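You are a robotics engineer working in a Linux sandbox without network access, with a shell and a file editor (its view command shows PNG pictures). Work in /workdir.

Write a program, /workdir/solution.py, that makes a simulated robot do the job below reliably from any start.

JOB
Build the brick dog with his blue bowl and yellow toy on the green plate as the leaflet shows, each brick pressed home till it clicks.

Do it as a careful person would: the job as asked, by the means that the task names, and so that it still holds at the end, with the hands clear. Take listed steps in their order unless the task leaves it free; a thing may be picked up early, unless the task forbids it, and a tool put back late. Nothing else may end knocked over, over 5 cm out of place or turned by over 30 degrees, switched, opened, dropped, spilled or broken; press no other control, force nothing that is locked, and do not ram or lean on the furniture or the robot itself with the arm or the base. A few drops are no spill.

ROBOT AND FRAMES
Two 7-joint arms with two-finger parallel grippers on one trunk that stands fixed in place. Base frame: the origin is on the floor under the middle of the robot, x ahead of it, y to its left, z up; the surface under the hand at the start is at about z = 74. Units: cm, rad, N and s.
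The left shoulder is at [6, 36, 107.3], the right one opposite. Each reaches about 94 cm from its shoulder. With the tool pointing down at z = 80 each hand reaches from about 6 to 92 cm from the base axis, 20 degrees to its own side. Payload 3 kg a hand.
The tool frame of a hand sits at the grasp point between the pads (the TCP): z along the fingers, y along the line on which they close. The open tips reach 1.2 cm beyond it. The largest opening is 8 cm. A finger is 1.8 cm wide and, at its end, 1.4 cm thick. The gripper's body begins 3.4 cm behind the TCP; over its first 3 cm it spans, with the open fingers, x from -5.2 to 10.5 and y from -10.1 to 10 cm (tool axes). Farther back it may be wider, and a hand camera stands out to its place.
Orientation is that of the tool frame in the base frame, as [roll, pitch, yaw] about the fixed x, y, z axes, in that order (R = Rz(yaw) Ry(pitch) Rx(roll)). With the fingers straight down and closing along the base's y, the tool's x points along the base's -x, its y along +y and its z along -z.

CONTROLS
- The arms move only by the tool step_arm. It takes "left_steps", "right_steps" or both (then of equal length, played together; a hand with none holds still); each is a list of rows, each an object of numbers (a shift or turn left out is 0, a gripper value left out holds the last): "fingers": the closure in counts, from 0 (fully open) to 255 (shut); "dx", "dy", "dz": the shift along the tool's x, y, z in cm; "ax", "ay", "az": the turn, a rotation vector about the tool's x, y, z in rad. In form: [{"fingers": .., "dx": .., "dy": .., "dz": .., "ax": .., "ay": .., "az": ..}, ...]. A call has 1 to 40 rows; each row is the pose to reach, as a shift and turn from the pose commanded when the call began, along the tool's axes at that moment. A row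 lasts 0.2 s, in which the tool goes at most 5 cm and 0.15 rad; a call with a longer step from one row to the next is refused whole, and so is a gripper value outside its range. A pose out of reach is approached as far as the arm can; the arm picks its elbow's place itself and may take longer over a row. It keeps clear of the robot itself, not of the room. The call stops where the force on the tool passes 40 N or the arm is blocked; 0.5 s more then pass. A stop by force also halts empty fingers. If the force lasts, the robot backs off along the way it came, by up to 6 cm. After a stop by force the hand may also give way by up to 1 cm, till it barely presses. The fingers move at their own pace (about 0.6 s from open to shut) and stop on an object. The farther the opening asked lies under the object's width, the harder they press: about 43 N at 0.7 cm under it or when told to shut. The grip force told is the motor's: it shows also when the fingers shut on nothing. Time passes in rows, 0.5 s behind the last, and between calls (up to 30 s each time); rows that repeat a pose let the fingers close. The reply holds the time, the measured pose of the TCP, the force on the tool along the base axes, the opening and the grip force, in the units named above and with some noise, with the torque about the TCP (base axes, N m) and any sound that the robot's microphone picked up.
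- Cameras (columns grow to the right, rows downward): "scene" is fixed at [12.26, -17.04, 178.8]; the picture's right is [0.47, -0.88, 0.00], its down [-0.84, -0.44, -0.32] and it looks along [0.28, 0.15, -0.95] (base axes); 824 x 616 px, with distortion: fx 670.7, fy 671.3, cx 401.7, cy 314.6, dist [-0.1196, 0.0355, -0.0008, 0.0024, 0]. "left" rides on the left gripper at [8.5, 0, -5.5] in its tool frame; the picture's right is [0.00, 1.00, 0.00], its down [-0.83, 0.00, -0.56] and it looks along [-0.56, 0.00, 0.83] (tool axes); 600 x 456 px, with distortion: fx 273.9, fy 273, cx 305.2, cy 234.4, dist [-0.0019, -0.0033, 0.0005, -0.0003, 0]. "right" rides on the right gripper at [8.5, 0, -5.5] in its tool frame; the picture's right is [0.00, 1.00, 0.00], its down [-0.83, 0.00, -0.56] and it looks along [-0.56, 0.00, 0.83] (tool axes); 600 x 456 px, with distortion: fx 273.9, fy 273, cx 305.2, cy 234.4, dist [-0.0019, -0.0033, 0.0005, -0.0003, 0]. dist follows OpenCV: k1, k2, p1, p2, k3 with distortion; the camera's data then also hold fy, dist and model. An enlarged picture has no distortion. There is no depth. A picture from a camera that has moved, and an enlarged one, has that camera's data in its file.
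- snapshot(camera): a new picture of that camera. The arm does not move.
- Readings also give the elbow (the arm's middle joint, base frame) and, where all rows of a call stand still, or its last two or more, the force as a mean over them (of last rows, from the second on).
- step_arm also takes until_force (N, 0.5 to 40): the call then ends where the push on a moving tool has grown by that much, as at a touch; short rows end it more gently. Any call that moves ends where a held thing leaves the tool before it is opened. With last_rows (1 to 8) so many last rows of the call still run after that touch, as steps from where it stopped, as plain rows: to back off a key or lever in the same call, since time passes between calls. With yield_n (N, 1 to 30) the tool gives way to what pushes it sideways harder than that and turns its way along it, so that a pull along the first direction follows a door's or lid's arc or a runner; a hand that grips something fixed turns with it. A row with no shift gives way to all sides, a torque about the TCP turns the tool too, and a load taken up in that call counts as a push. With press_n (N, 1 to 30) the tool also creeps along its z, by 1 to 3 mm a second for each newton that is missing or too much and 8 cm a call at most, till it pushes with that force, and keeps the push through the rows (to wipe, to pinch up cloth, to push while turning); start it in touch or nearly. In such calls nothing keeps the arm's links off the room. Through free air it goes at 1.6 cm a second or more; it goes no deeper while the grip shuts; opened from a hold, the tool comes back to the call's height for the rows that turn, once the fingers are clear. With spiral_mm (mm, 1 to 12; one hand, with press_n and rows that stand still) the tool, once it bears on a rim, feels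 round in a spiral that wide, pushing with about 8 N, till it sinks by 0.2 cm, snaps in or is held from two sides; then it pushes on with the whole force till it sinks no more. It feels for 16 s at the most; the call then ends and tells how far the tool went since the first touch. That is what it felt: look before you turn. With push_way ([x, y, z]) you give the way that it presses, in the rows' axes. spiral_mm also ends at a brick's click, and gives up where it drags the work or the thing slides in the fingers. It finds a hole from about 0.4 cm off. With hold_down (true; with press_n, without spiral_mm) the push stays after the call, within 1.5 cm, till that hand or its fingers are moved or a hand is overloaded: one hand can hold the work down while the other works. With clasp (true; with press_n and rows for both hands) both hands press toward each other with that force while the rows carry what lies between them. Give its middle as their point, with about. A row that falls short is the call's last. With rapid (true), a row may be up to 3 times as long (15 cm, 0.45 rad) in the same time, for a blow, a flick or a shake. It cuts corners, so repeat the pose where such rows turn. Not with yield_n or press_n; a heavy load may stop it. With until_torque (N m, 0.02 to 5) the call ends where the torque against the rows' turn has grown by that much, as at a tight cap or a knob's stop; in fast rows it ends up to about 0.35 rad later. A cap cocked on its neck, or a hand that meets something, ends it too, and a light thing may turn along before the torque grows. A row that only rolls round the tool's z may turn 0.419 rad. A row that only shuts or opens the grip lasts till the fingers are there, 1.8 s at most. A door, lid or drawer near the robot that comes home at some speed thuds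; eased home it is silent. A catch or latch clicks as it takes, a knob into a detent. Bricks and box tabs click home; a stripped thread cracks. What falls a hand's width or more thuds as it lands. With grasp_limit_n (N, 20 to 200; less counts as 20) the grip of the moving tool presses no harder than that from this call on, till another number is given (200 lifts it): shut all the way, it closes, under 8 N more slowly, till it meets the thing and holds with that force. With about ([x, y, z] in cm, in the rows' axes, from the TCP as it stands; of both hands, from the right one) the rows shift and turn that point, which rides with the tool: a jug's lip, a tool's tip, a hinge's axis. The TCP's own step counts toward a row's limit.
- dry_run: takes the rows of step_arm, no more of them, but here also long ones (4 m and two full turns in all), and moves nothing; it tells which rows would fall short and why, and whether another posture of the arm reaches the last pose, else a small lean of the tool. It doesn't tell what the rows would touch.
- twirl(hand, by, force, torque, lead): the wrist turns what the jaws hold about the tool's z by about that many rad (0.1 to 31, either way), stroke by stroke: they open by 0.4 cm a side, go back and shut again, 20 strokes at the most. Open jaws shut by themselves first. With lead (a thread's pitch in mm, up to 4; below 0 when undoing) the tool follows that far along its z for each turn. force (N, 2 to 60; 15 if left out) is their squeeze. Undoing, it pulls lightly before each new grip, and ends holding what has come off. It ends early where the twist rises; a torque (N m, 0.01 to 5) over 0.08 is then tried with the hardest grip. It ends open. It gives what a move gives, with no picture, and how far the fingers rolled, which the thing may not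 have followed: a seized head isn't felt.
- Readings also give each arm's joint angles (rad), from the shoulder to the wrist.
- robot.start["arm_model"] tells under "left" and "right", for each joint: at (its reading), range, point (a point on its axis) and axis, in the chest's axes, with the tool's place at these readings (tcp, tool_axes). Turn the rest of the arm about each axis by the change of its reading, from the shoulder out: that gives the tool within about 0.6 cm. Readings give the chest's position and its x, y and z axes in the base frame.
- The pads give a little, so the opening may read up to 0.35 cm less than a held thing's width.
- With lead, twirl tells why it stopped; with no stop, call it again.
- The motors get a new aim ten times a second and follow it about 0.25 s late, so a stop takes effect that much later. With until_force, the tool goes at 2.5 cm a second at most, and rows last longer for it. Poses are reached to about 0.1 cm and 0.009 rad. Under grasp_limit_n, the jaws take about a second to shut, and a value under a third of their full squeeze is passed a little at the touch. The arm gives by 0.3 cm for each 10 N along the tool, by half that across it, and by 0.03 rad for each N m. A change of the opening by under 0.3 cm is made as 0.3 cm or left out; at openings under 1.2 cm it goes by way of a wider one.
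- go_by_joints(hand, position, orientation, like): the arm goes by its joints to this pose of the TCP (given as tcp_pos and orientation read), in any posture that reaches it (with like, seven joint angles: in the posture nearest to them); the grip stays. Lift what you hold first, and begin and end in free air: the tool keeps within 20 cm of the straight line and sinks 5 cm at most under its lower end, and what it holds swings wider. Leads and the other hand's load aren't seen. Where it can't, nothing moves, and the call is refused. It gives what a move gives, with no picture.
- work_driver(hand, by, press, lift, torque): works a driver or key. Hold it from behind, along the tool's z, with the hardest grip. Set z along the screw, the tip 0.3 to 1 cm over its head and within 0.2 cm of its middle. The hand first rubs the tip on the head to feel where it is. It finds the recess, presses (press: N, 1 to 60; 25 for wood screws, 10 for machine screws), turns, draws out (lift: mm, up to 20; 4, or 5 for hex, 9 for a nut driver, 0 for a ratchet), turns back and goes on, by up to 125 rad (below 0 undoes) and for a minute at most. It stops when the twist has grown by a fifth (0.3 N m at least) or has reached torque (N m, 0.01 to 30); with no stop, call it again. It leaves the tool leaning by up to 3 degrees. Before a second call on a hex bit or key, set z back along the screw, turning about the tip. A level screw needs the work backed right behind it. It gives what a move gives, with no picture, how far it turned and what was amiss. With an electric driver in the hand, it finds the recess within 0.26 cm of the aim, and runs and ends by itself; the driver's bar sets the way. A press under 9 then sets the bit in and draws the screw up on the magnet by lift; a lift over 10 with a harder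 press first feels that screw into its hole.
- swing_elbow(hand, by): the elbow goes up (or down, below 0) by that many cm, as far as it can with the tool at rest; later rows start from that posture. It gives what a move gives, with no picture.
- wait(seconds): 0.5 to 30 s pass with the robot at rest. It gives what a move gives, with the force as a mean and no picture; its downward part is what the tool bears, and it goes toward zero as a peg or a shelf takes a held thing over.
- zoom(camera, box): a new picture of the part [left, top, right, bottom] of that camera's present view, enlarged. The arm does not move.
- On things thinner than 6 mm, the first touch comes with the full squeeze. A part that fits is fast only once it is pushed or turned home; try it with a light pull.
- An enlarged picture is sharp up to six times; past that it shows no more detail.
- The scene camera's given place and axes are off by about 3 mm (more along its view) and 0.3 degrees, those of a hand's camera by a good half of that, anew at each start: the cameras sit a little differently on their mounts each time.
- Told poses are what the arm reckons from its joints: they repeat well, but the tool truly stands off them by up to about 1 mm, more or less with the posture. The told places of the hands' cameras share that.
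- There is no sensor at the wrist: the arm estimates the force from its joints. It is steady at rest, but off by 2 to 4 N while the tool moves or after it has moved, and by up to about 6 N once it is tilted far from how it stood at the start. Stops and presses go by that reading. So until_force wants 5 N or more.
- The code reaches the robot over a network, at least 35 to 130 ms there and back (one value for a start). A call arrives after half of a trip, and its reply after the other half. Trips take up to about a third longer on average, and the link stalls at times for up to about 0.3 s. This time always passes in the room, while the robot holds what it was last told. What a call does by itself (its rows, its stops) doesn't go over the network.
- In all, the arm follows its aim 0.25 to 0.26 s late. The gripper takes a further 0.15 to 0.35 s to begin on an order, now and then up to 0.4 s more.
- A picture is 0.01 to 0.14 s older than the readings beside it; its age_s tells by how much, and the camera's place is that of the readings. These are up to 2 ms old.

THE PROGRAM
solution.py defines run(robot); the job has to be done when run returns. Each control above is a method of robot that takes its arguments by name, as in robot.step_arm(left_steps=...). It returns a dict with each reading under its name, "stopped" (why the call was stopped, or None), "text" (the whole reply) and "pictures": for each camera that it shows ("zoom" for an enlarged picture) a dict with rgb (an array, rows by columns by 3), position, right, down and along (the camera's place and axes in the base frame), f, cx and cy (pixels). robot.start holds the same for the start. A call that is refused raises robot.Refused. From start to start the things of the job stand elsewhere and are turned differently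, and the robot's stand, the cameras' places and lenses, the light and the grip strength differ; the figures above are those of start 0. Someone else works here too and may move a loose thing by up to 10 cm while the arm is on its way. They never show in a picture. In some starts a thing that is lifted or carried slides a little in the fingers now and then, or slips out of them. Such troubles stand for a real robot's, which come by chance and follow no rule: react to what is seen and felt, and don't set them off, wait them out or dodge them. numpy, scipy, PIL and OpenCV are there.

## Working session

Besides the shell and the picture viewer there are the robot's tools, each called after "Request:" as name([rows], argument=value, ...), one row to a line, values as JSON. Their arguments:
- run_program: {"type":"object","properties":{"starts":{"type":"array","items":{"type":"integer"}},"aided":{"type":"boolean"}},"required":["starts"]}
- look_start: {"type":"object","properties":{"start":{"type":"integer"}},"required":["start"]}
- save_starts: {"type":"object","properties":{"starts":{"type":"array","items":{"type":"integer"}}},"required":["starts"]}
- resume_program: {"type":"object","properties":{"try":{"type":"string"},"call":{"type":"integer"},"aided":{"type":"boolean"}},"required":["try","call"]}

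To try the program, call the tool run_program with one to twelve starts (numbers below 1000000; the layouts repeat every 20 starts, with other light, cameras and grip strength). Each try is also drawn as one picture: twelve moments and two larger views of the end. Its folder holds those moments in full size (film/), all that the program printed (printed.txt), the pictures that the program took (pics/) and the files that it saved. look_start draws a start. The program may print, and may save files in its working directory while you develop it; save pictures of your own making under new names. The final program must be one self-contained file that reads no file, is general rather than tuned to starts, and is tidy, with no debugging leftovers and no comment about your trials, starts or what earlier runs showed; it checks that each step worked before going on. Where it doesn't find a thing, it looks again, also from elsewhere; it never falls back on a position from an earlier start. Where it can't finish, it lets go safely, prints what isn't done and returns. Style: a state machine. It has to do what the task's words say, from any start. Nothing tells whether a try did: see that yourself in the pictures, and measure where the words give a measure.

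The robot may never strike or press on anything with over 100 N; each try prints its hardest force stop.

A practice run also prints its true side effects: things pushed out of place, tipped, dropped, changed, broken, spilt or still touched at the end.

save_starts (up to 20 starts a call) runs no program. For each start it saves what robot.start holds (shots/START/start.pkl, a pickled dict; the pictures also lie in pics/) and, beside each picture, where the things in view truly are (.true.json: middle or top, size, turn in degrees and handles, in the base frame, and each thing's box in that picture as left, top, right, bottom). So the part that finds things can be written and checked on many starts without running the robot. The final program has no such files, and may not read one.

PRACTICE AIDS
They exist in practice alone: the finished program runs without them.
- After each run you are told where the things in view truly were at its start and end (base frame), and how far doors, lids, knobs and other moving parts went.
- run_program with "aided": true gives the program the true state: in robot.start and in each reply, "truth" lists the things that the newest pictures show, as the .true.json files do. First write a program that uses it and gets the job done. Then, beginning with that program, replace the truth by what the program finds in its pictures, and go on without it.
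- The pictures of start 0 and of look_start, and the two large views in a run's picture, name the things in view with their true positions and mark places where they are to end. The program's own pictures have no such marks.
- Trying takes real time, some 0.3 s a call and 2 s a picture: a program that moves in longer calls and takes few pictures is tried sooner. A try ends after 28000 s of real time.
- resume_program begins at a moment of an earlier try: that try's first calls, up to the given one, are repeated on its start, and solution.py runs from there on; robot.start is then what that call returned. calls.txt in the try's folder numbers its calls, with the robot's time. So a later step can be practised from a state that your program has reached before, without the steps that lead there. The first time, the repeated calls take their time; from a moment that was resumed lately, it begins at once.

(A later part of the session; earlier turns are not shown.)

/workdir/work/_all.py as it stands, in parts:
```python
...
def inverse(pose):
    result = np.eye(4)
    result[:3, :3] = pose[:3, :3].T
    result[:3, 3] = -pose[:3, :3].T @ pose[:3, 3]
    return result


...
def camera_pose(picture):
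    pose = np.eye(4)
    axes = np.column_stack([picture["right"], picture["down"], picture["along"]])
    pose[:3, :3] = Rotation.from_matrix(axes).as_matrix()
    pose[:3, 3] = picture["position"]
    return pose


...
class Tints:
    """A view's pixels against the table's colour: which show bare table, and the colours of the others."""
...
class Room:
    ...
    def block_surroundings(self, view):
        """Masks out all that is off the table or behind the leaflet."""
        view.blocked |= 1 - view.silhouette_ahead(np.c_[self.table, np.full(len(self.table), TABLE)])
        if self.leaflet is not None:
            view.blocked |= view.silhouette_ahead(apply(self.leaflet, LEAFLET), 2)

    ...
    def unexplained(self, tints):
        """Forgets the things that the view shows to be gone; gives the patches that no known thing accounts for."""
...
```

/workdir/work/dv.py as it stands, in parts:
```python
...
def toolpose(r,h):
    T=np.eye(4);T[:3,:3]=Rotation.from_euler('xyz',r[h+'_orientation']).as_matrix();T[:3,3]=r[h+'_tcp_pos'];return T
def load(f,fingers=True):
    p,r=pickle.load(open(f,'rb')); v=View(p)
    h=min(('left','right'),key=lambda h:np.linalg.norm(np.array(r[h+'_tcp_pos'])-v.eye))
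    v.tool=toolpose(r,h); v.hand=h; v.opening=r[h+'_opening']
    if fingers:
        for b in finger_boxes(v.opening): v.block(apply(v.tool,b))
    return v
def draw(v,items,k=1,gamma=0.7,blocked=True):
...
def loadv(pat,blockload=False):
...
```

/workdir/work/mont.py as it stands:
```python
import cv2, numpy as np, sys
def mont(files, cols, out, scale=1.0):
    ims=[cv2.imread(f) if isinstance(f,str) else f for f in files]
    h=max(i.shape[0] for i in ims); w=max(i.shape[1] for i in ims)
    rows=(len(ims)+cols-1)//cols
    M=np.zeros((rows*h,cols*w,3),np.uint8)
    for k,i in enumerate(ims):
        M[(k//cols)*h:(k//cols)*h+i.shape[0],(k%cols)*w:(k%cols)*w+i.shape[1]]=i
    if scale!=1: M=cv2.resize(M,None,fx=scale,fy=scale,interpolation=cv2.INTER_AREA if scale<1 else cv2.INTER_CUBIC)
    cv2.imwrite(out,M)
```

```bash
cd /workdir && cat src/g_arm.py src/h_plan.py
```

```text
# ---------------------------------------------------------------- the arms

Load = namedtuple("Load", "kind pose")
SHOULDERS = {"left": np.array([6.0, 36.0]), "right": np.array([6.0, -36.0])}
WRIST_MIDDLE = {"left": -0.8, "right": 0.8}
WRIST_RANGE, WRIST_HEIGHT = 2.7, 20.7
ROW_SHIFT, ROW_TURN = 3.8, 0.135
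STIFFNESS = 33.0
TOUCH = 9.0


def line(start, goal, step=ROW_SHIFT):
    """The poses of a straight move, one for each row."""
    change = offset(start, goal)
    count = int(np.ceil(max(np.linalg.norm(change[:3]) / step, np.linalg.norm(change[3:]) / ROW_TURN, 1e-6)))
    return [moved(start, change * (index + 1) / count) for index in range(count)]


class Arm:
    """One arm with its gripper and its camera."""

    def __init__(self, robot, side):
        self.robot, self.side, self.shoulder = robot, side, SHOULDERS[side]
        self.reply = robot.start
        # The pose last commanded, which rows count from, and the variance of what is known of its position.
        self.aim, self.doubt = self.tool, 0.05 ** 2
        self.load = None
        self.table_tint = None
        self.correction = np.eye(4)
        self.lens = View(robot.snapshot(camera=side)["pictures"][side])
        self.mount = inverse(self.tool) @ self.lens.told

    @property
    def tool(self):
        turn = Rotation.from_euler("xyz", self.reply[f"{self.side}_orientation"]).as_rotvec()
        return pose_of(self.reply[f"{self.side}_tcp_pos"], turn)

    @property
    def opening(self):
        return self.reply[f"{self.side}_opening"]

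    @property
    def clicked(self):
        return "click" in str(self.reply.get("heard", ""))

    def points(self):
        """Points all over the hand and what it holds, in the tool's frame."""
        points = hand_points(self.opening)
        if self.load:
            size = size_of(self.load.kind)
            points = np.r_[points, apply(self.load.pose, box_points(-size * [0.5, 0.5, 0], size * [0.5, 0.5, 1]))]
        return points

    # ---- reach

    def bearing(self, place):
        return np.arctan2(place[..., 1] - self.shoulder[1], place[..., 0] - self.shoulder[0])

    def wrist_turn(self, tool):
        """How far the last joint stands from the middle of its range."""
        return wrap(heading_of(tool) - self.bearing(tool[:3, 3] - WRIST_HEIGHT * tool[:3, 2]) - WRIST_MIDDLE[self.side])

    def strain(self, tool):
        """A cost for how near the pose lies to the arm's limits; infinite beyond them."""
        radius = np.linalg.norm((tool[:3, 3] - WRIST_HEIGHT * tool[:3, 2])[:2] - self.shoulder)
        turn = abs(self.wrist_turn(tool))
        if not 25.5 < radius < 79 or turn > WRIST_RANGE:
            return np.inf
        cramped = max(0, 36 - radius) * max(0, abs(wrap(self.wrist_turn(tool) + WRIST_MIDDLE[self.side])) - 2.0)
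        return max(0, 29 - radius) + 0.5 * max(0, radius - 68) + 3 * max(0, turn - 2.3) + 0.4 * cramped

    def reaches(self, poses):
        return "fall short" not in self.robot.dry_run(**{f"{self.side}_steps": self._rows(poses)})["text"]

    # ---- moves

    def _rows(self, poses, opening=None):
        rows = [dict(zip(("dx", "dy", "dz", "ax", "ay", "az"), map(float, offset(self.aim, pose)))) for pose in poses]
        if opening is not None:
            for row in rows:
                row["fingers"] = round(255 * (1 - opening / 8))
        return rows

    def play(self, poses, opening=None, pushing=False, **options):
        """Goes through the poses, one to a row. Tells whether it got to the last."""
        for first in range(0, len(poses), 20):
            part = poses[first:first + 20]
            self.reply = self.robot.step_arm(**{f"{self.side}_steps": self._rows(part, opening)}, **options)
            self.doubt += (0.003 * distance(self.aim, part[-1])) ** 2 + 0.008 ** 2
            self.aim = part[-1]
            error = offset(self.aim, self.tool)
            astray = not pushing and (np.linalg.norm(error[:3]) > 0.8 or np.linalg.norm(error[3:]) > 0.05)
            if self.reply["stopped"] or astray:
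                self.aim, self.doubt = self.tool, 0.05 ** 2
                return False
            if not pushing:
                gain = self.doubt / (self.doubt + 0.03 ** 2)
                self.aim = moved(self.aim, error * np.repeat((gain, 0.2), 3))
                self.doubt *= 1 - gain
        return True

    def go(self, goal, step=ROW_SHIFT, opening=None):
        return self.play(line(self.aim, goal, step) + [goal], opening)

    def feel(self, goal, step=0.45):
        """Goes straight to the goal, slowly, and stops at a touch."""
        return self.play(line(self.aim, goal, step), until_force=TOUCH)

    def set_fingers(self, opening, pushing=False):
        self.play([self.aim], opening, pushing)

    def travel(self, goal, room, opening=None):
        """Goes to the goal over whatever is in the way."""
        routes = [self._route(goal, room, bow) for bow in ((0, 9, 18) if room.leaflet is not None else (0,))]
        return self.play(min(routes, key=len), opening)

    def _route(self, goal, room, bow):
        """The rows of a way that bows away from the leaflet by so much and rises as far as it has to."""
        start = self.aim
        shares = np.linspace(0, 1, 48)
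        places = start[:2, 3] + np.outer(shares, goal[:2, 3] - start[:2, 3])
        if bow:
            places -= bow * np.outer(np.minimum(1, 4 * np.minimum(shares, 1 - shares)), room.leaflet[:2, 0])
            shares = np.clip(2 * shares - 0.5, 0, 1)
        radii = np.linalg.norm(places - self.shoulder, axis=1, keepdims=True)
        places = self.shoulder + (places - self.shoulder) * np.maximum(1, min(31, radii[0, 0], radii[-1, 0]) / radii)
        bearings = self.bearing(places)
        turn = wrap(heading_of(goal) - bearings[-1] - WRIST_MIDDLE[self.side])
        turn -= wrap(heading_of(start) - bearings[0] - WRIST_MIDDLE[self.side])
        headings = heading_of(start) + bearings - bearings[0] + shares * turn
        first, last = (pose_of(turn=(0, 0, -heading_of(pose))) @ shifted(pose, -pose[:3, 3]) for pose in (start, goal))
        poses = [flat_pose(*place, 0, heading) @ moved(first, share * offset(first, last))
                 for place, heading, share in zip(places, headings, shares)]
        relief, points = Relief(room, places, room.built if room.model is not None else None), self.points()
        needed = np.array([1.2 - relief.gaps(apply(pose, points), 1.6).min() for pose in poses])
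        needed = np.maximum(needed, min(start[2, 3], goal[2, 3]))
        needed[0], needed[-1] = max(needed[0], start[2, 3]), max(needed[-1], goal[2, 3])
        lengths = np.array([max(distance(a, b) / ROW_SHIFT, np.linalg.norm(offset(a, b)[3:]) / ROW_TURN)
                            for a, b in zip(poses, poses[1:])])
        marks = np.r_[0, np.cumsum(lengths)]
        heights = (needed - 0.6 * ROW_SHIFT * np.abs(marks[:, None] - marks)).max(1)
        poses = [raised(pose, height) for pose, height in zip(poses, heights)]
        rows = line(start, poses[0]) + [poses[0]] if heights[0] > start[2, 3] + 0.5 else []
        for mark in np.linspace(0, marks[-1], int(np.ceil(marks[-1] + 1e-6)) + 1)[1:]:
            index = min(np.searchsorted(marks, mark, "right") - 1, len(lengths) - 1)
            share = (mark - marks[index]) / max(lengths[index], 1e-9)
            pose = moved(poses[index], share * offset(poses[index], poses[index + 1]))
            rows += line(rows[-1] if rows else start, pose, 4.8)
        return rows + ([poses[-1]] + line(poses[-1], goal) if heights[-1] > goal[2, 3] + 0.01 else []) + [goal]

    # ---- pictures

    def view(self, points=None):
        """A new picture, enlarged round the points if any are given, with the fingers masked out."""
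        if points is None:
            picture = self.robot.snapshot(camera=self.side)["pictures"][self.side]
        else:
            picture = self.robot.zoom(camera=self.side, box=self._box_round(points))["pictures"]["zoom"]
        view = View(picture, self.correction)
        view.tool = view.told @ inverse(self.mount)
        for box in finger_boxes(self.opening):
            view.block(apply(view.tool, box))
        return view

    def _box_round(self, points):
        self.lens.pose = self.tool @ self.mount @ self.correction
        size = self.lens.size
        pixels = np.clip(self.lens.project(points), 0, size)
        low, high = pixels.min(0), pixels.max(0)
        half = size / 2 * np.clip(((high - low + 30) / size).max(), 0.2, 1)
        middle = np.clip((low + high) / 2, half, size - half)
        return [int(round(value)) for value in (*(middle - half), *(middle + half))]

    def block_load(self, view):
        if self.load:
            outline = apply(view.tool @ self.load.pose, part_shape(self.load.kind).outline)
            view.block(outline, int(0.15 * view.scale_at(view.tool[:3, 3])) + 1)

    def learn_camera(self, view, model):
        """The plate lies level on the table: where a close view says otherwise, the camera sits off its told place."""
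        better = levelled(model) @ inverse(model) @ view.pose
        self.correction = moved(self.correction, 0.5 * offset(view.pose, better))


# ---------------------------------------------------------------- choosing grasps and places

# A way to take a thing: the tool's pose, the opening beforehand, and how the part will then sit in the hand.
# It is ready if the part can go from it straight onto the model.
Grasp = namedtuple("Grasp", "cost arm tool opening load ready")
DETOUR = 10.0
HOVER = 7.0
RELEASE = 0.9


def grip_height(kind, lean=0.0):
    """How high over the part's underside the TCP holds it."""
    return (0.65 if kind.height == BRICK else 0.14) + 1.2 * np.cos(lean) + 0.9 * abs(np.sin(lean))


def grasps(room, arms, thing, built, plain=False):
    """The ways to take an upright part, the best first. Unless plain: also askew, leaning, by an end or crosswise."""
    kind, pose = thing.kind, levelled(thing.pose)
    relief = Relief(room, pose[:3, 3], built, thing)
    end = (kind.along - 2) * PITCH / 2
    skews = (0,) if plain or kind.along > 3 else (0, -0.3, 0.3, -0.55, 0.55)
    leans = (0,) if plain else (0, 0.3, -0.25, 0.55)
    slides = (0,) if plain or kind.along < 4 else (0, -end / 2, end / 2, -end, end)
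    found = []
    for quarter, skew, lean, slide in product(range(4), skews, leans, slides):
        crosswise = quarter % 2 and kind.along != kind.across
        if crosswise and (plain or slide or kind.along > 4):
            continue
        point, heading = apply(pose, (slide, 0, grip_height(kind, lean))), yaw_of(pose) + quarter * np.pi / 2
        tool = hand_pose(point, heading + skew, lean)
        strains = [arm.strain(tool) for arm in arms]
        if min(strains) == np.inf:
            continue
        width = np.ptp(thing.outline @ tool[:3, 1])
        crowding, opening = min((relief.crowding(apply(tool, hand_points(width + spare))) + cost, width + spare)
                                for spare, cost in ((1.6, 0), (0.8, 0.7)))
        part = pose if kind.along != kind.across else pose @ flat_pose(0, 0, 0, quarter * np.pi / 2)
        load = Load(kind, inverse(hand_pose(point, heading, lean)) @ part)
        ready = not (crosswise or lean or slide)
        cost = crowding + (0 if ready else DETOUR) + 14 * abs(skew) + 8 * abs(lean) + 0.3 * abs(slide)
        found += [Grasp(cost + strain, arm, tool, opening, load, ready)
                  for arm, strain in zip(arms, strains) if cost + strain < np.inf and opening <= 8]
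    return sorted(found, key=lambda grasp: grasp.cost)


def seat_pose(model, step, quarter):
    return model @ flat_pose(*seat_of(step), quarter * np.pi / 2)


def seatings(room, arm, load):
    """The ways to set the load on the next step's seat, the best first: each a cost and the part's quarter turns."""
    step = STEPS[room.built]
    relief = Relief(room, room.model[:3, 3], None)
    beside_dog = seat_of(step)[1] != 0
    found = []
    for quarter in range(4) if beside_dog else (0, 2):
        tool = seat_pose(room.model, step, quarter) @ inverse(load.pose)
        camera = apply(inverse(room.model), apply(tool, (6, 0, 0)))
        off_plate = np.maximum(np.abs(camera[:2]) - size_of(BASE.kind)[:2] / 2, 0).sum()
        cost = relief.crowding(apply(tool, hand_points(2 * PITCH + RELEASE))) + arm.strain(tool) + 0.3 * off_plate
        if cost < np.inf:
            found.append((cost + 0.1 * abs(arm.wrist_turn(tool) - arm.wrist_turn(arm.aim)), quarter))
    return sorted(found)


def sidestep(count):
    """The way, in the model's axes, that leads from that step's seat away from a neighbour that touches it."""
    step = STEPS[count]
    for other in STEPS[:count]:
        if other.row == step.row and other.level + other.kind.height > step.level + 0.1:
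            if other.column + other.kind.along == step.column:
                return np.array([1.0, 0, 0])
            if other.column == step.column + step.kind.along:
                return np.array([-1.0, 0, 0])
    return np.zeros(3)


def free_spot(room, arm, taker, load):
    """A tool pose in which the arm can set its load down so that the taker gets at it at any time, or None."""
    (x0, y0), (x1, y1) = room.table.min(0), room.table.max(0)
    places = [np.array([x, y]) for x in np.arange(x0, x1, 3.0) for y in np.arange(y0, y1, 3.0)]
    outline = part_shape(load.kind).outline
    radius = np.linalg.norm(outline[:, :2], axis=1).max()
    places = [place for place in places if room.inset(place) > radius + 4
              and 33 < np.linalg.norm(place - taker.shoulder) < 68 and 31 < np.linalg.norm(place - arm.shoulder) < 70]
    if not places:
        return None
    places.sort(key=lambda place: np.linalg.norm(place - arm.aim[:2, 3]) + 0.5 * np.linalg.norm(place - room.model[:2, 3]))
    relief = Relief(room, np.array(places), len(STEPS))
    plain = hand_pose((0, 0, grip_height(load.kind)), 0)
    for tolerated in (0.0, 1.0, 4.0):
        for place in places:
            for yaw in np.arange(8) * np.pi / 4:
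                part = flat_pose(*place, TABLE, yaw)
                tool = part @ inverse(load.pose)
                if relief.gaps(apply(part, outline) + [0, 0, 0.01], 2.4).min() < 0 or arm.strain(tool) > tolerated:
                    continue
                again = min(relief.crowding(apply(turned @ plain, hand_points(4.8))) + taker.strain(turned @ plain)
                            for turned in (part, part @ flat_pose(0, 0, 0, np.pi)))
                if again + relief.crowding(apply(tool, hand_points(arm.opening + 1.6))) <= tolerated:
                    return tool
    return None
```

```bash
cd /workdir && cat src/i_job.py src/z_dev.py; cat work/dv.py work/sh.py
```

```text
# ---------------------------------------------------------------- the job

class State(Enum):
    SURVEY = auto()
    CHOOSE = auto()
    SEARCH = auto()
    APPROACH = auto()
    GRASP = auto()
    CARRY = auto()
    SET_DOWN = auto()
    ALIGN = auto()
    PRESS = auto()
    VERIFY = auto()
    FINISH = auto()
    GIVE_UP = auto()
    DONE = auto()


class SceneChanged(Exception):
    """The plate or the leaflet is not where it was."""


class LoadLost(Exception):
    """The part is no longer in the fingers."""


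# Where the left hand surveys the table from, as x, y, z and heading; the right hand stands opposite.
OUTER_VIEWS = ((36, 54, 108, 0.0), (42, 50, 110, -0.5), (34, 58, 106, 0.3))
INNER_VIEWS = ((36, 18, 108, 0.0), (41, 22, 112, 0.3), (33, 24, 106, -0.35))
PATIENCE = 70


class Job:
    def __init__(self, robot):
        self.robot = robot
        self.arms = [Arm(robot, side) for side in SHOULDERS]
        self.room = Room()
        self.arm = self.thing = self.grasp_plan = self.quarter = None
        self.refused = []
        self.tries = Counter()
        self.trouble = ""

    def run(self):
        state = State.SURVEY
        while state is not State.DONE:
            self.tries["states"] += 1
            if self.tries["states"] == PATIENCE:
                state = self.fail("too many tries")
            state = self.attend(state)

    def attend(self, state):
        try:
            return getattr(self, state.name.lower())()
        except SceneChanged:
            return State.SURVEY
        except LoadLost:
            print("The part has left the fingers.")
            self.arm.load = None
            return State.SEARCH
        except self.robot.Refused as refusal:
            return State.DONE if state is State.GIVE_UP else self.fail(f"a call was refused: {refusal}")

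    def fail(self, trouble):
        self.trouble = trouble
        return State.GIVE_UP

    @property
    def step(self):
        return STEPS[self.room.built]

    # ---- looking

    def tints(self, arm, points=None):
        view = arm.view(points)
        arm.block_load(view)
        self.room.block_surroundings(view)
        return Tints(view, arm.table_tint)

    def look(self, arm):
        """Brings the map up to date with all that the hand's camera shows."""
        tints = self.tints(arm)
        agreement, area = colour_agreement(tints, self.room.model, self.room.built)
        if area > 40 and agreement < 0.7:
            self.follow_model(arm, tints)
        for patch, scale in self.room.unexplained(tints):
            if patch.sum() > 150 * scale ** 2:
                continue
            lump = lump_of(tints.view, patch)
            if tints.view.shows_whole(patch):
                self.examine(arm, lump)
            else:
                self.room.add(lump)
        return tints

    def examine(self, arm, thing):
        """What an enlarged picture shows in the thing's place."""
        around = np.concatenate([thing.outline + shift for shift in 1.5 * circle(4)])
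        tints = self.tints(arm, around)
        return self.room.read(tints, tints.view.silhouette(thing.outline) > 0)

    def follow_model(self, arm, tints):
        """Finds the model anew in the hand's present view, enlarged if it is far off."""
        room = self.room
        outline = model_shape(room.built).outline
        fit = find_model(tints, room.built, room.model)
        if fit is not None and tints.view.scale_at(fit.pose[:3, 3]) < 11:
            tints = self.tints(arm, apply(fit.pose, outline * 1.15))
            fit = find_model(tints, room.built)
        if fit is None:
            raise SceneChanged
        if distance(fit.pose, room.model) > 1 and tints.view.shows(tints.view.project(apply(fit.pose, outline))).mean() < 0.55:
            raise SceneChanged
        room.model = fit.pose

    def measure_load(self, view=None):
        """Finds out how the part sits in the fingers."""
        arm = self.arm
        kind, expected = arm.load
        shape = part_shape(kind)
        self.check_grip()
        view = view or arm.view(apply(arm.tool @ expected, shape.outline))
        fit = fit_load(view, kind, view.tool @ expected)
        arm.load = Load(kind, inverse(view.tool) @ fit.pose)

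    def check_grip(self):
        width = np.ptp(apply(self.arm.load.pose, part_shape(self.arm.load.kind).outline)[:, 1])
        if self.arm.opening < width - 0.7:
            raise LoadLost

    # ---- moving

    def lookout(self, arm, views, round_=0):
        x, y, z, heading = views[round_ % len(views)]
        side = np.sign(arm.shoulder[1])
        return hand_pose((x, side * y, z), side * heading)

    def travel(self, arm, goal, opening=None):
        arrived = arm.travel(goal, self.room, opening)
        if arm.load:
            self.check_grip()
        return arrived

    def take_over(self, arm):
        """Gives the table to one arm; the other waits at its side."""
        for other in self.arms:
            if other is not arm and distance(other.aim, self.lookout(other, OUTER_VIEWS)) > 1:
                self.travel(other, self.lookout(other, OUTER_VIEWS))
        self.arm = arm

    def let_go(self, spare):
        arm = self.arm
        arm.set_fingers(min(8.0, arm.opening + 0.13 + spare))
        arm.load = None

    # ---- states

    def survey(self):
        """Finds the table, the leaflet, the plate and the loose parts from four places."""
        room, round_ = self.room, self.tries["survey"]
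        self.tries["survey"] += 1
        if round_ > 4:
            return self.fail("the green plate is not to be found")
        all_tints = []
        for views in (OUTER_VIEWS, INNER_VIEWS):
            for arm in sorted(self.arms, key=lambda arm: arm is not self.arm):
                self.travel(arm, self.lookout(arm, views, round_))
            for arm in self.arms:
                view = arm.view()
                arm.block_load(view)
                all_tints.append(Tints(view))
                arm.table_tint = all_tints[-1].table_tint
        plan = Plan(all_tints)
        room.table, leaflet = plan.table(), plan.leaflet()
        room.leaflet = room.leaflet if leaflet is None else leaflet
        for tints in all_tints:
            room.block_surroundings(tints.view)
        tints = max((Tints(tints.view) for tints in all_tints), key=lambda tints: tints.of("green").sum())
        fit = find_model(tints, room.built)
        if fit is None or room.leaflet is None and round_ < 2:
            return State.SURVEY
        room.model = fit.pose
        nearest = min(self.arms, key=lambda arm: distance(arm.aim, room.model))
        self.follow_model(nearest, self.tints(nearest))
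        for arm in self.arms:
            self.look(arm)
        for arm in self.arms:
            self.travel(arm, self.lookout(arm, OUTER_VIEWS))
            self.look(arm)
        return State.CARRY if self.arm and self.arm.load else State.CHOOSE

    def choose(self):
        """Picks the part for the next step, or one that the growing dog would soon shut in."""
        room = self.room
        if room.built == len(STEPS):
            return State.FINISH
        options = [(self.best_grasp(thing), thing) for thing in self.in_the_way()]
        options = [option for option in options if option[0]]
        if not options:
            options = [(self.best_grasp(thing), thing) for thing in room.things if thing.kind == self.step.kind]
            options = [option for option in options if option[0]]
        if not options:
            return State.SEARCH
        self.grasp_plan, self.thing = min(options, key=lambda option: option[0].cost + 0.02 * distance(
            option[1].pose, room.model))
        return State.APPROACH

    def in_the_way(self):
        """The parts that are easy to take now but will not be once the next part is on the model."""
        room = self.room
        for thing in room.things:
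            later = [count for count in range(room.built + 1, len(STEPS)) if STEPS[count].kind == thing.kind]
            if thing.upright and later and thing.kind != self.step.kind and distance(thing.pose, room.model) < 22:
                now, soon, then = (min((grasp.cost for grasp in grasps(room, self.arms, thing, count, True)), default=99)
                                   for count in (room.built, room.built + 1, later[-1]))
                if then > 5 and soon > max(now + 1, 2.5):
                    yield thing

    def best_grasp(self, thing, arms=None):
        room = self.room
        if not thing.upright:
            return None
        for plain in (True, False):
            found = []
            for grasp in grasps(room, arms or self.arms, thing, room.built, plain):
                if not any(grasp.arm is arm and np.abs(offset(tool, grasp.tool) * np.repeat((0.1, 1), 3)).max() < 0.12
                           for arm, tool in self.refused):
                    relay = grasp.ready and thing.kind == self.step.kind and not self.can_seat(grasp.arm, grasp.load)
                    turn = abs(grasp.arm.wrist_turn(grasp.tool) - grasp.arm.wrist_turn(grasp.arm.aim))
                    found.append(grasp._replace(cost=grasp.cost + DETOUR * relay + 0.15 * turn + 0.3 * (grasp.arm is not self.arm)))
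                if len(found) > 7:
                    break
            best = min(found, key=lambda grasp: grasp.cost, default=None)
            if best and (best.cost < 5 or not plain):
                return best
        return None

    def can_seat(self, arm, load):
        ways = seatings(self.room, arm, load)
        return bool(ways) and (ways[0][0] < 3.5 or arm is self.builder())

    def builder(self):
        """The arm that gets at the plate best."""
        return min(self.arms, key=lambda arm: abs(np.linalg.norm(self.room.model[:2, 3] - arm.shoulder) - 48))

    def search(self):
        """Looks for the part that is needed: closely at all that is in doubt, and then over the whole table."""
        room = self.room
        self.tries["search"] += 1
        if self.arm:
            self.travel(self.arm, raised(self.arm.aim, max(0, TABLE + 18 - self.arm.aim[2, 3])))
            self.look(self.arm)
        if any(thing.kind == self.step.kind and self.best_grasp(thing) for thing in room.things):
            return State.CHOOSE
        needed = Counter(step.kind for step in STEPS[room.built:])
        seen = Counter(thing.kind for thing in room.things)
        doubtful = [thing for thing in room.things
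                    if not thing.inspected and (not thing.upright or seen[thing.kind] > needed[thing.kind])]
        if not doubtful:
            if self.tries["survey"] > 3:
                return self.fail(f"no {name_of(self.step.kind)} is to be had")
            room.things = []
            return State.SURVEY
        thing = doubtful[0]
        thing.inspected = True
        views = [(arm.strain(tool) + 0.1 * abs(arm.wrist_turn(tool)), index, arm, tool) for index, (arm, tool) in enumerate(
            (arm, hand_pose((*(thing.centre[:2] - 3 * np.array([np.cos(heading), np.sin(heading)])), TABLE + 12), heading))
            for arm in self.arms for heading in np.arange(8) * np.pi / 4)]
        cost, _, arm, tool = min(views)
        if cost < np.inf:
            self.take_over(arm)
            lack = -Relief(room, tool[:3, 3], room.built).gaps(apply(tool, arm.points()), 1.6).min()
            self.travel(arm, raised(tool, max(0, lack + 1)))
            self.look(arm)
            self.examine(arm, thing)
        return State.SEARCH

    def approach(self):
        """Brings the hand over the part and looks at it closely."""
        plan, thing = self.grasp_plan, self.thing
        self.take_over(plan.arm)
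        if not self.travel(plan.arm, raised(plan.tool, HOVER), plan.opening):
            self.refused.append((plan.arm, plan.tool))
            return State.CHOOSE
        self.look(plan.arm)
        found = [other for other in self.examine(plan.arm, thing) if other.kind == thing.kind]
        if not found:
            if thing in self.room.things:
                self.room.things.remove(thing)
            return State.CHOOSE
        self.thing = min(found, key=lambda other: distance(other.pose, thing.pose))
        self.thing.inspected = True
        self.grasp_plan = self.best_grasp(self.thing)
        if self.grasp_plan is None:
            return State.CHOOSE
        change = offset(plan.tool, self.grasp_plan.tool)
        if self.grasp_plan.arm is not plan.arm or np.linalg.norm(change[:3]) > 1.5 or np.linalg.norm(change[3:]) > 0.35:
            return State.APPROACH
        return State.GRASP

    def grasp(self):
        """Goes down on the part, takes it and makes sure that it came along."""
        arm, plan = self.arm, self.grasp_plan
        if not arm.reaches([raised(plan.tool, 3), plan.tool]):
            self.refused.append((arm, plan.tool))
            return State.CHOOSE
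        over = raised(plan.tool, 3)
        arm.play(line(arm.aim, raised(plan.tool, HOVER - 1)) + line(raised(plan.tool, HOVER - 1), over, 1.5), plan.opening)
        arm.feel(plan.tool)
        if distance(arm.tool, plan.tool) > 0.3:
            arm.go(raised(arm.aim, HOVER))
            self.tries["blocked"] += 1
            if self.tries["blocked"] > 1:
                self.refused.append((arm, plan.tool))
            return State.APPROACH
        arm.set_fingers(0.0)
        width = np.ptp(apply(plan.load.pose, part_shape(plan.load.kind).outline)[:, 1])
        if not -0.45 < arm.opening - width < 0.1:
            arm.set_fingers(max(plan.opening, min(8, arm.opening + 1)))
            arm.go(raised(plan.tool, HOVER))
            return State.APPROACH
        self.room.things.remove(self.thing)
        arm.load = plan.load
        arm.go(raised(plan.tool, 4.0), 1.4)
        self.measure_load()
        return State.CARRY

    def carry(self):
        """Takes the part over its seat, or to a free spot where it cannot go straight onto the model."""
        arm, room = self.arm, self.room
        self.take_over(arm)
        if arm.load.kind != self.step.kind or not self.grasp_plan.ready or not self.can_seat(arm, arm.load):
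            return State.SET_DOWN
        self.quarter = seatings(room, arm, arm.load)[0][1]
        if not self.travel(arm, raised(self.seated(), 6.0)):
            return State.CARRY
        tints = self.tints(arm)
        before = room.model
        self.follow_model(arm, tints)
        if distance(before, room.model) > 1.5 or abs(wrap(yaw_of(before) - yaw_of(room.model))) > 0.2:
            self.look(arm)
            return State.CARRY
        arm.learn_camera(tints.view, room.model)
        return State.ALIGN

    def seated(self):
        """The tool's pose with the part on its seat."""
        return seat_pose(self.room.model, self.step, self.quarter) @ inverse(self.arm.load.pose)

    def set_down(self):
        arm, room = self.arm, self.room
        tool = free_spot(room, arm, self.builder(), arm.load)
        if tool is None:
            return self.fail("no free spot on the table")
        if not self.travel(arm, raised(tool, 5.0)):
            return State.SET_DOWN
        self.look(arm)
        self.measure_load()
        spot = free_spot(room, arm, self.builder(), arm.load)
        if spot is None or distance(spot, tool) > 1.5 or np.linalg.norm(offset(spot, tool)[3:]) > 0.3:
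            return State.SET_DOWN
        arm.go(raised(spot, 2.8))
        arm.feel(raised(spot, 0.05))
        self.check_grip()
        room.add(part_at(arm.load.kind, levelled(arm.tool @ arm.load.pose)))
        self.let_go(1.6)
        arm.go(raised(arm.aim, HOVER), 2.4)
        return State.CHOOSE

    def align(self):
        """Holds the part just over the studs and measures it against the model in the same pictures."""
        arm, room = self.arm, self.room
        self.measure_load()
        aside = 0.3 * room.model[:3, :3] @ sidestep(room.built)
        goal = shifted(self.seated(), aside + [0, 0, 1.1])
        if arm.aim[2, 3] > goal[2, 3] + 2.5:
            arm.go(raised(goal, 2.0), 1.2)
        if not arm.feel(goal):
            self.check_grip()
            arm.go(raised(arm.aim, 3.0))
            return State.CARRY
        self.check_grip()
        part = apply(arm.tool @ arm.load.pose, part_shape(arm.load.kind).outline)
        wide, close = arm.view(), arm.view(np.concatenate([part + shift for shift in 1.5 * circle(4)]))
        self.measure_load(close)
        for view in (wide, close):
            arm.block_load(view)
        fit = fit_model([wide, close], room.built, room.model, 0.2)
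        if fit.support < 0.3 or distance(fit.pose, room.model) > 0.45:
            arm.go(raised(arm.aim, 4.0))
            return State.CARRY
        room.model = fit.pose
        return State.PRESS

    def press(self):
        """Presses the part straight down till it clicks."""
        arm = self.arm
        seated = self.seated()
        self.tries["press"] += 1
        arm.go(raised(seated, 0.7), 0.2)
        self.check_grip()
        force = min(34, 8 + 2.2 * studs_under(self.room.built))
        for extra in (0, 7, 14):
            arm.play(line(arm.aim, raised(seated, -(force + extra) / STIFFNESS), 0.15) + [raised(seated, -(force + extra) / STIFFNESS)],
                     pushing=True, until_force=min(36, force + extra + 8))
            clicked, lack = arm.clicked, arm.tool[2, 3] - seated[2, 3]
            if clicked or lack > 0.3:
                break
        arm.play([raised(arm.tool, 0.0)] * 2, pushing=True)
        if clicked or arm.clicked:
            self.let_go(RELEASE)
            arm.go(raised(arm.aim, HOVER), 2.4)
            return State.VERIFY
        if self.tries["press"] > 5:
            return self.fail(f"the {name_of(self.step.kind)} does not click")
        arm.go(raised(seated, 1.1), 0.3)
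        return State.ALIGN

    def verify(self):
        """Makes sure that the part has stayed on its seat."""
        arm, room = self.arm, self.room
        room.built += 1
        tints = self.tints(arm)
        self.follow_model(arm, tints)
        print(f"{room.built} of {len(STEPS)}: the {name_of(STEPS[room.built - 1].kind)} is home.")
        self.tries.clear()
        self.refused.clear()
        return State.CHOOSE

    def finish(self):
        self.take_over(None)
        print("The dog, his bowl and his toy are built.")
        return State.DONE

    def give_up(self):
        print(f"Not done, since {self.trouble}. Still to go on: "
              + ", ".join(name_of(step.kind) for step in STEPS[self.room.built:]) + ".")
        if self.arm and self.arm.load:
            self.arm.go(raised(self.arm.aim, 1.5))
            self.set_down()
        self.take_over(None)
        return State.DONE


def run(robot):
    Job(robot).run()


# ================================================================ development only
import pickle as _pk, time as _time, traceback as _tb
np.set_printoptions(precision=2, suppress=True, linewidth=200)
_log = open("log.txt", "w", buffering=1)
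_S = {"n": 0, "t": 0, "state": ""}
def L(*a): print("%6.1f" % _S["t"], *a, file=_log)
def _wrap(owner, name, after):
    get = owner.get if isinstance(owner, dict) else lambda n: getattr(owner, n)
    f = get(name)
    def g(*a, **k):
        r = f(*a, **k); after(r, *a, **k); return r
    if isinstance(owner, dict): owner[name] = g
    else: setattr(owner, name, g)
def _p(T): return "[%.2f %.2f %.2f y%.1f]" % (*T[:3, 3], np.degrees(yaw_of(T)))
def _o(o): return "mm%s mrad%s" % (np.round(o[:3] * 10, 1), np.round(o[3:] * 1000).astype(int))
def _play(r, arm, poses, opening=None, pushing=False, **k):
    q = arm.reply; _S["t"] = q["t"]
    L("   ", arm.side[0], len(poses), "rows ->", np.round(poses[-1][:3, 3], 2), "h%.0f" % np.degrees(heading_of(poses[-1])), "err", _o(offset(poses[-1], arm.tool)), "F", q[arm.side + "_wrist_force"],
      "o", arm.opening, q.get("heard") or "", q["stopped"] or "", "" if r else "FALSE", "until" if k else "")
_wrap(Arm, "play", _play)
def _view(v, arm, points=None):
    _S["n"] += 1; job = _S["job"]; room = job.room
    name = "v%03d_%d_%s%s" % (_S["n"], room.built, _S["state"], "" if points is None else "_z")
    cv2.imwrite(name + ".png", v.rgb[..., ::-1])
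    _pk.dump(dict(f=v.focal, middle=v.middle, told=v.told, correction=arm.correction, tool=v.tool, opening=arm.opening, side=arm.side, tint=arm.table_tint,
                  load=arm.load and (tuple(arm.load.kind), arm.load.pose), built=room.built, model=room.model, table=room.table, leaflet=room.leaflet, quarter=job.quarter,
                  things=[(t.kind and tuple(t.kind), t.pose, t.outline) for t in room.things]), open(name + ".pkl", "wb"))
    L("    pic", name)
_wrap(Arm, "view", _view)
_wrap(Arm, "reaches", lambda r, *a: r or L("    dry run: falls short"))
_wrap(Arm, "learn_camera", lambda r, arm, *a: L("    correction", _o(offset(np.eye(4), arm.correction))))
_wrap(Room, "add", lambda r, room, t: L("    +", name_of(t.kind) if t.kind else "lump %s" % np.ptp(t.outline, axis=0)[:2], _p(t.pose), "%.2f" % t.score, "" if t.upright or not t.kind else "TUMBLED", "" if r else "(not added)"))
_wrap(globals(), "fit_load", lambda r, view, kind, e: L("    load", _o(offset(e, r.pose)), "sup %.2f" % r.support, "in hand", np.round((inverse(view.tool) @ r.pose)[:3, 3], 2)))
_wrap(globals(), "fit_model", lambda r, views, n, g, reach: L("    model", _p(r.pose), _o(offset(g, r.pose)), "sup %.2f" % r.support))
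_wrap(globals(), "find_model", lambda r, tints, n, known=None: L("    found", r and (_p(r.pose), "agree %.2f area %.0f" % colour_agreement(tints, r.pose, n))))
_attend = Job.attend
def attend(self, state):
    _S["job"], _S["state"] = self, state.name
    t = _time.process_time()
    L(state.name, self.room.built, name_of(self.step.kind) if self.room.built < len(STEPS) else "")
    try: new = _attend(self, state)
    except Exception:
        L(_tb.format_exc()); raise
    if state is State.CHOOSE and new is State.APPROACH:
        g = self.grasp_plan; L("    plan", g.arm.side, name_of(g.load.kind), "cost %.1f" % g.cost, "ready", g.ready, "cpu %.1f" % (_time.process_time() - t))
    if state is State.SURVEY: L("    things", Counter(name_of(t.kind) if t.kind else "lump" for t in self.room.things), "leaflet", self.room.leaflet is not None and _p(self.room.leaflet))
    return new
Job.attend = attend
_let_go = Job.let_go
def let_go(self, spare):
    if _S["state"] == "PRESS":
        arm = self.arm; v = arm.view(apply(arm.tool @ arm.load.pose, part_shape(arm.load.kind).outline * [2, 2, 1]))
        L("    seated off aim", _o(offset(self.seated(), arm.tool)))
    _let_go(self, spare)
Job.let_go = let_go
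import glob,pickle,sys
_src=''.join(open(f).read() for f in sorted(glob.glob('/workdir/src/[a-y]_*.py')))
open('/workdir/work/_all.py','w').write(_src)
exec(compile(_src,'/workdir/work/_all.py','exec'),globals())
from mont import mont
np.set_printoptions(precision=3,suppress=True,linewidth=160)
def toolpose(r,h):
    T=np.eye(4);T[:3,:3]=Rotation.from_euler('xyz',r[h+'_orientation']).as_matrix();T[:3,3]=r[h+'_tcp_pos'];return T
def load(f,fingers=True):
    p,r=pickle.load(open(f,'rb')); v=View(p)
    h=min(('left','right'),key=lambda h:np.linalg.norm(np.array(r[h+'_tcp_pos'])-v.eye))
    v.tool=toolpose(r,h); v.hand=h; v.opening=r[h+'_opening']
    if fingers:
        for b in finger_boxes(v.opening): v.block(apply(v.tool,b))
    return v
def draw(v,items,k=1,gamma=0.7,blocked=True):
    im=(255*(v.rgb[...,::-1]/255.)**gamma).astype(np.uint8)
    im=cv2.resize(im,None,fx=k,fy=k,interpolation=cv2.INTER_CUBIC)
    if blocked:
        cs,_=cv2.findContours(cv2.resize(v.blocked,None,fx=k,fy=k,interpolation=cv2.INTER_NEAREST),cv2.RETR_LIST,cv2.CHAIN_APPROX_NONE); cv2.drawContours(im,cs,-1,(255,0,255),1)
    for shape,pose in items:
        e=Edges(v,shape,pose,most=4000)
        if not len(e.points): continue
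        px,_=e.project(pose); ag=e.agreement(pose)
        for p,a in zip(px,ag): cv2.circle(im,tuple(np.round(((p+.5)*k-.5)*8).astype(int)),8,(0,int(255*min(1,a*1.5)),int(255*min(1,2-2*a))),-1,cv2.LINE_AA,3)
    return im
def kindof(t): return t and Kind(*t)
def loadv(pat,blockload=False):
    f=sorted(glob.glob('/workdir/runs/'+pat+'*.pkl'))[0]
    d=pickle.load(open(f,'rb')); rgb=cv2.imread(f[:-4]+'.png')[...,::-1]; T=d['told']
    v=View(dict(rgb=rgb,f=d['f'],cx=d['middle'][0],cy=d['middle'][1],right=T[:3,0],down=T[:3,1],along=T[:3,2],position=T[:3,3]),d['correction'])
    v.tool=d['tool'];v.d=d;v.name=f.split('/')[-2][4:]+' '+f.split('/')[-1][:-4]
    for b in finger_boxes(d['opening']): v.block(apply(v.tool,b))
    v.load=d['load'] and Load(Kind(*d['load'][0]),d['load'][1])
    R=v.room=Room();R.table,R.leaflet,R.model,R.built=d['table'],d['leaflet'],d['model'],d['built']
    R.things=[Thing(kindof(k),p,o) for k,p,o in d['things']]
    if blockload and v.load: v.block(apply(v.tool@v.load.pose,part_shape(v.load.kind).outline),int(0.15*v.scale_at(v.tool[:3,3]))+1)
    return v
def show(pats,cols=3,scale=1,over=True,gamma=.6,out='m0.png'):
    ims=[]
    for p in pats:
        v=loadv(p);items=[]
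        if over and v.load: items.append((part_shape(v.load.kind),v.tool@v.load.pose))
        im=draw(v,items,gamma=gamma,blocked=False);cv2.putText(im,v.name,(4,16),0,.55,(0,255,255),1,cv2.LINE_AA);ims.append(im)
    mont(ims,cols,'/workdir/work/'+out,scale)
# usage: sh.py cols scale run:n,n,n ...
from dv import *
pats=[f'{a.split(":")[0]}/v{int(n):03d}_' for a in sys.argv[3:] for n in a.split(':')[1].split(',')]
show(pats,int(sys.argv[1]),float(sys.argv[2]))
```

```bash
cd /workdir/work && python sh.py 2 1 010_start12:212,213 010_start7:65,66 && nproc && free -g
```

```text
2
               total        used        free      shared  buff/cache   available
Mem:               3           0           3           0           0           3
Swap:              0           0           0
```

View /workdir/work/m0.png

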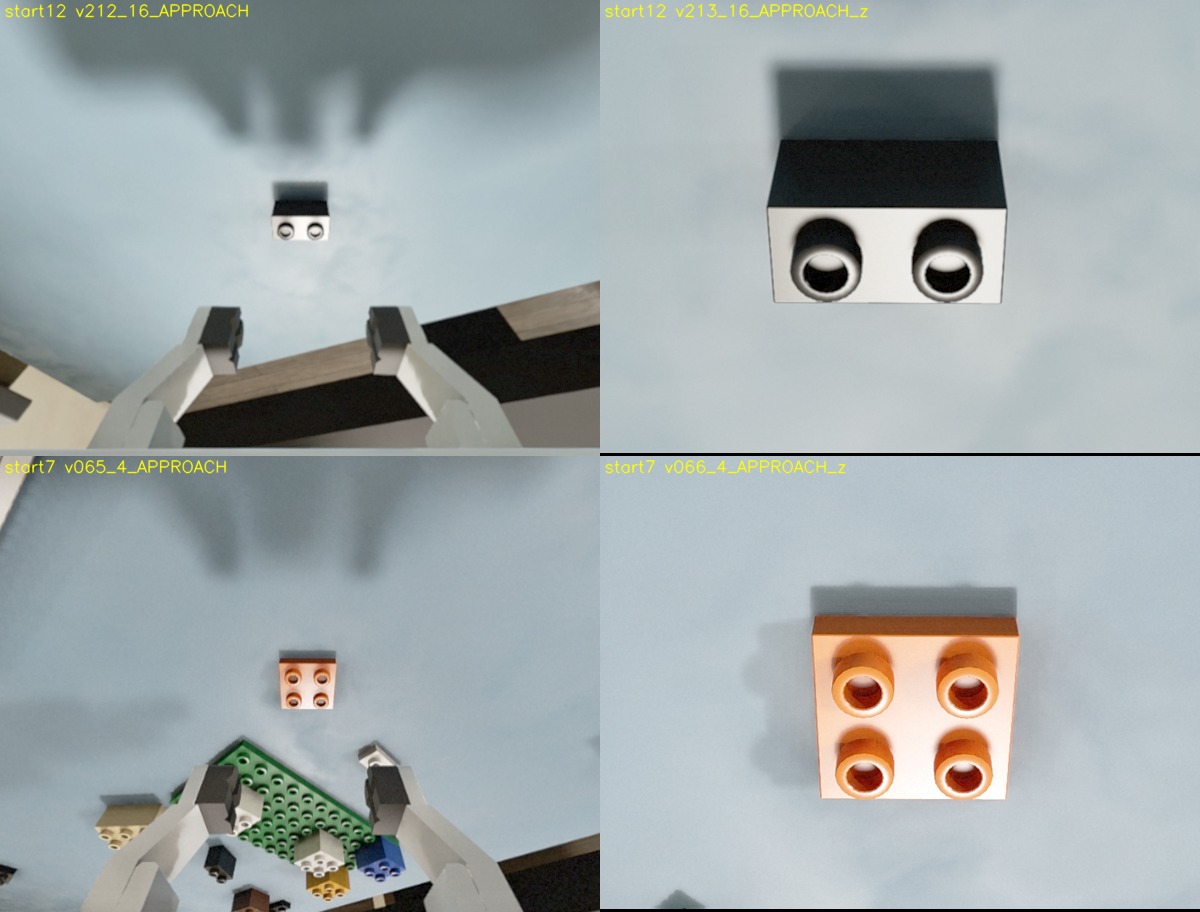

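```bash
cd /workdir/work && cat > t9.py <<'E'
from dv import *
for i in range(0,20,3):
    s=pickle.load(open(f'/workdir/shots/{i}/start.pkl','rb'))
    for h in ('left','right'):
        m=inverse(toolpose(s,h))@camera_pose(s['pictures'][h]); p=s['pictures'][h]
        print(i,h,m[:3,3],Rotation.from_matrix(m[:3,:3]).as_rotvec(),p['f'],p['cx'],p['cy'],p['rgb'].shape)
ims=[]
for pat in ('010_start1/v132','010_start1/v165','010_start12/v162'):
    v=loadv(pat,True); v.room.block_surroundings(v); t=Tints(v,v.d['tint'])
    im=draw(v,[]); 
    for p,sc in v.room.unexplained(t):
        cs,_=cv2.findContours(np.uint8(p),cv2.RETR_LIST,cv2.CHAIN_APPROX_NONE); cv2.drawContours(im,cs,-1,(0,0,255),2)
    ims.append(im)
mont(ims,3,'m0.png',.9)
E
python t9.py; grep -c "lump" ../runs/010_start*/log.txt; grep "lump" ../runs/010_start1/log.txt | head -40
```

```text
0 left [ 8.49   0.057 -5.43 ] [-0.466 -0.467  1.52 ] 273.9 305.2 234.4 (456, 600, 3)
0 right [ 8.56   0.029 -5.51 ] [-0.467 -0.467  1.518] 273.9 305.2 234.4 (456, 600, 3)
3 left [ 8.43  -0.059 -5.43 ] [-0.469 -0.468  1.521] 273.9 305.2 234.4 (456, 600, 3)
3 right [ 8.46   0.047 -5.47 ] [-0.468 -0.468  1.521] 273.9 305.2 234.4 (456, 600, 3)
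6 left [ 8.51   0.109 -5.45 ] [-0.468 -0.467  1.519] 273.9 305.2 234.4 (456, 600, 3)
6 right [ 8.55  -0.005 -5.49 ] [-0.468 -0.466  1.521] 273.9 305.2 234.4 (456, 600, 3)
9 left [ 8.61  0.01 -5.43] [-0.469 -0.468  1.521] 273.9 305.2 234.4 (456, 600, 3)
9 right [ 8.52  -0.037 -5.47 ] [-0.469 -0.468  1.522] 273.9 305.2 234.4 (456, 600, 3)
12 left [ 8.59  -0.029 -5.42 ] [-0.467 -0.466  1.52 ] 273.9 305.2 234.4 (456, 600, 3)
12 right [ 8.49  -0.043 -5.46 ] [-0.467 -0.467  1.519] 273.9 305.2 234.4 (456, 600, 3)
15 left [ 8.545 -0.022 -5.421] [-0.468 -0.468  1.52 ] 273.9 305.2 234.4 (456, 600, 3)
15 right [ 8.465 -0.022 -5.502] [-0.468 -0.467  1.521] 273.9 305.2 234.4 (456, 600, 3)
18 left [ 8.56 -0.02 -5.4 ] [-0.47 -0.47  1.52] 273.9 305.2 234.4 (456, 600, 3)
18 right [ 8.5  -0.03 -5.47] [-0.469 -0.47   1.52 ] 273.9 305.2 234.4 (456, 600, 3)
../runs/010_start1/log.txt:34
../runs/010_start12/log.txt:30
../runs/010_start7/log.txt:3
  12.4     + lump [5.39 5.32] [57.67 -34.72 74.00 y0.0] 0.00  
  12.4     + lump [5.99 8.99] [69.48 -37.74 74.00 y0.0] 0.00  
  12.4     + lump [3.9 3.7] [44.54 -63.07 74.00 y0.0] 0.00  
  12.4     + lump [18.75  2.43] [88.13 46.83 74.00 y0.0] 0.00  
  28.6     + lump [ 3.82 10.37] [72.57 -77.62 74.00 y0.0] 0.00  
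  28.6     + lump [ 5.6  24.05] [76.71 -43.96 74.00 y0.0] 0.00  
  51.9     + lump [4.62 7.48] [78.49 -81.34 74.00 y0.0] 0.00  
  51.9     + lump [10.   24.21] [90.22 -46.73 74.00 y0.0] 0.00  
  75.5     + lump [13.82 23.36] [71.04 22.33 74.00 y0.0] 0.00  
 109.2     + lump [7.31 6.44] [44.53 28.56 74.00 y0.0] 0.00  
 161.7     + lump [2.55 3.36] [53.82 -38.81 74.00 y0.0] 0.00  
 161.7     + lump [3.25 4.02] [72.63 -6.58 74.00 y0.0] 0.00  
 161.7     + lump [7.4  5.88] [52.18 3.14 74.00 y0.0] 0.00  
 186.9     + lump [ 2.66 33.76] [28.26 -66.86 74.00 y0.0] 0.00  
 186.9     + lump [17.88 13.09] [64.16 -80.12 74.00 y0.0] 0.00  
 212.2     + lump [ 6.68 11.41] [86.90 -66.84 74.00 y0.0] 0.00  
 237.4     + lump [3.88 4.14] [36.26 -9.46 74.00 y0.0] 0.00  (not added)
 237.4     + lump [2.95 3.2 ] [42.69 -1.93 74.00 y0.0] 0.00  
 237.4     + lump [2.47 3.62] [40.97 0.38 74.00 y0.0] 0.00  
 237.4     + lump [8.8  7.39] [57.74 39.30 74.00 y0.0] 0.00  
 237.4     + lump [5.18 4.25] [36.66 27.96 74.00 y0.0] 0.00  
 263.4     + lump [21.21 10.77] [49.19 21.23 74.00 y0.0] 0.00  
 288.5     + lump [ 4.3  17.35] [32.58 -73.92 74.00 y0.0] 0.00  
 288.5     + lump [4.94 5.31] [92.61 -68.93 74.00 y0.0] 0.00  
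 301.6     + lump [2.39 9.49] [32.21 -65.48 74.00 y0.0] 0.00  
 301.6     + lump [5.79 5.39] [76.20 -70.72 74.00 y0.0] 0.00  
 301.6     + lump [7.04 7.23] [92.43 -51.68 74.00 y0.0] 0.00  
 327.9     + lump [13.9   9.44] [62.80 43.36 74.00 y0.0] 0.00  
 327.9     + lump [8.85 7.21] [91.08 24.47 74.00 y0.0] 0.00  
 392.3     + lump [7.57 3.25] [54.64 -12.35 74.00 y0.0] 0.00  
 403.3     + lump [25.74 13.44] [42.33 42.06 74.00 y0.0] 0.00  
 403.3     + lump [4.31 5.35] [80.91 23.32 74.00 y0.0] 0.00  
 406.1     + lump [18.99  7.88] [61.55 -8.13 74.00 y0.0] 0.00  
 433.9     + lump [16.98 11.47] [83.91 16.72 74.00 y0.0] 0.00  
```

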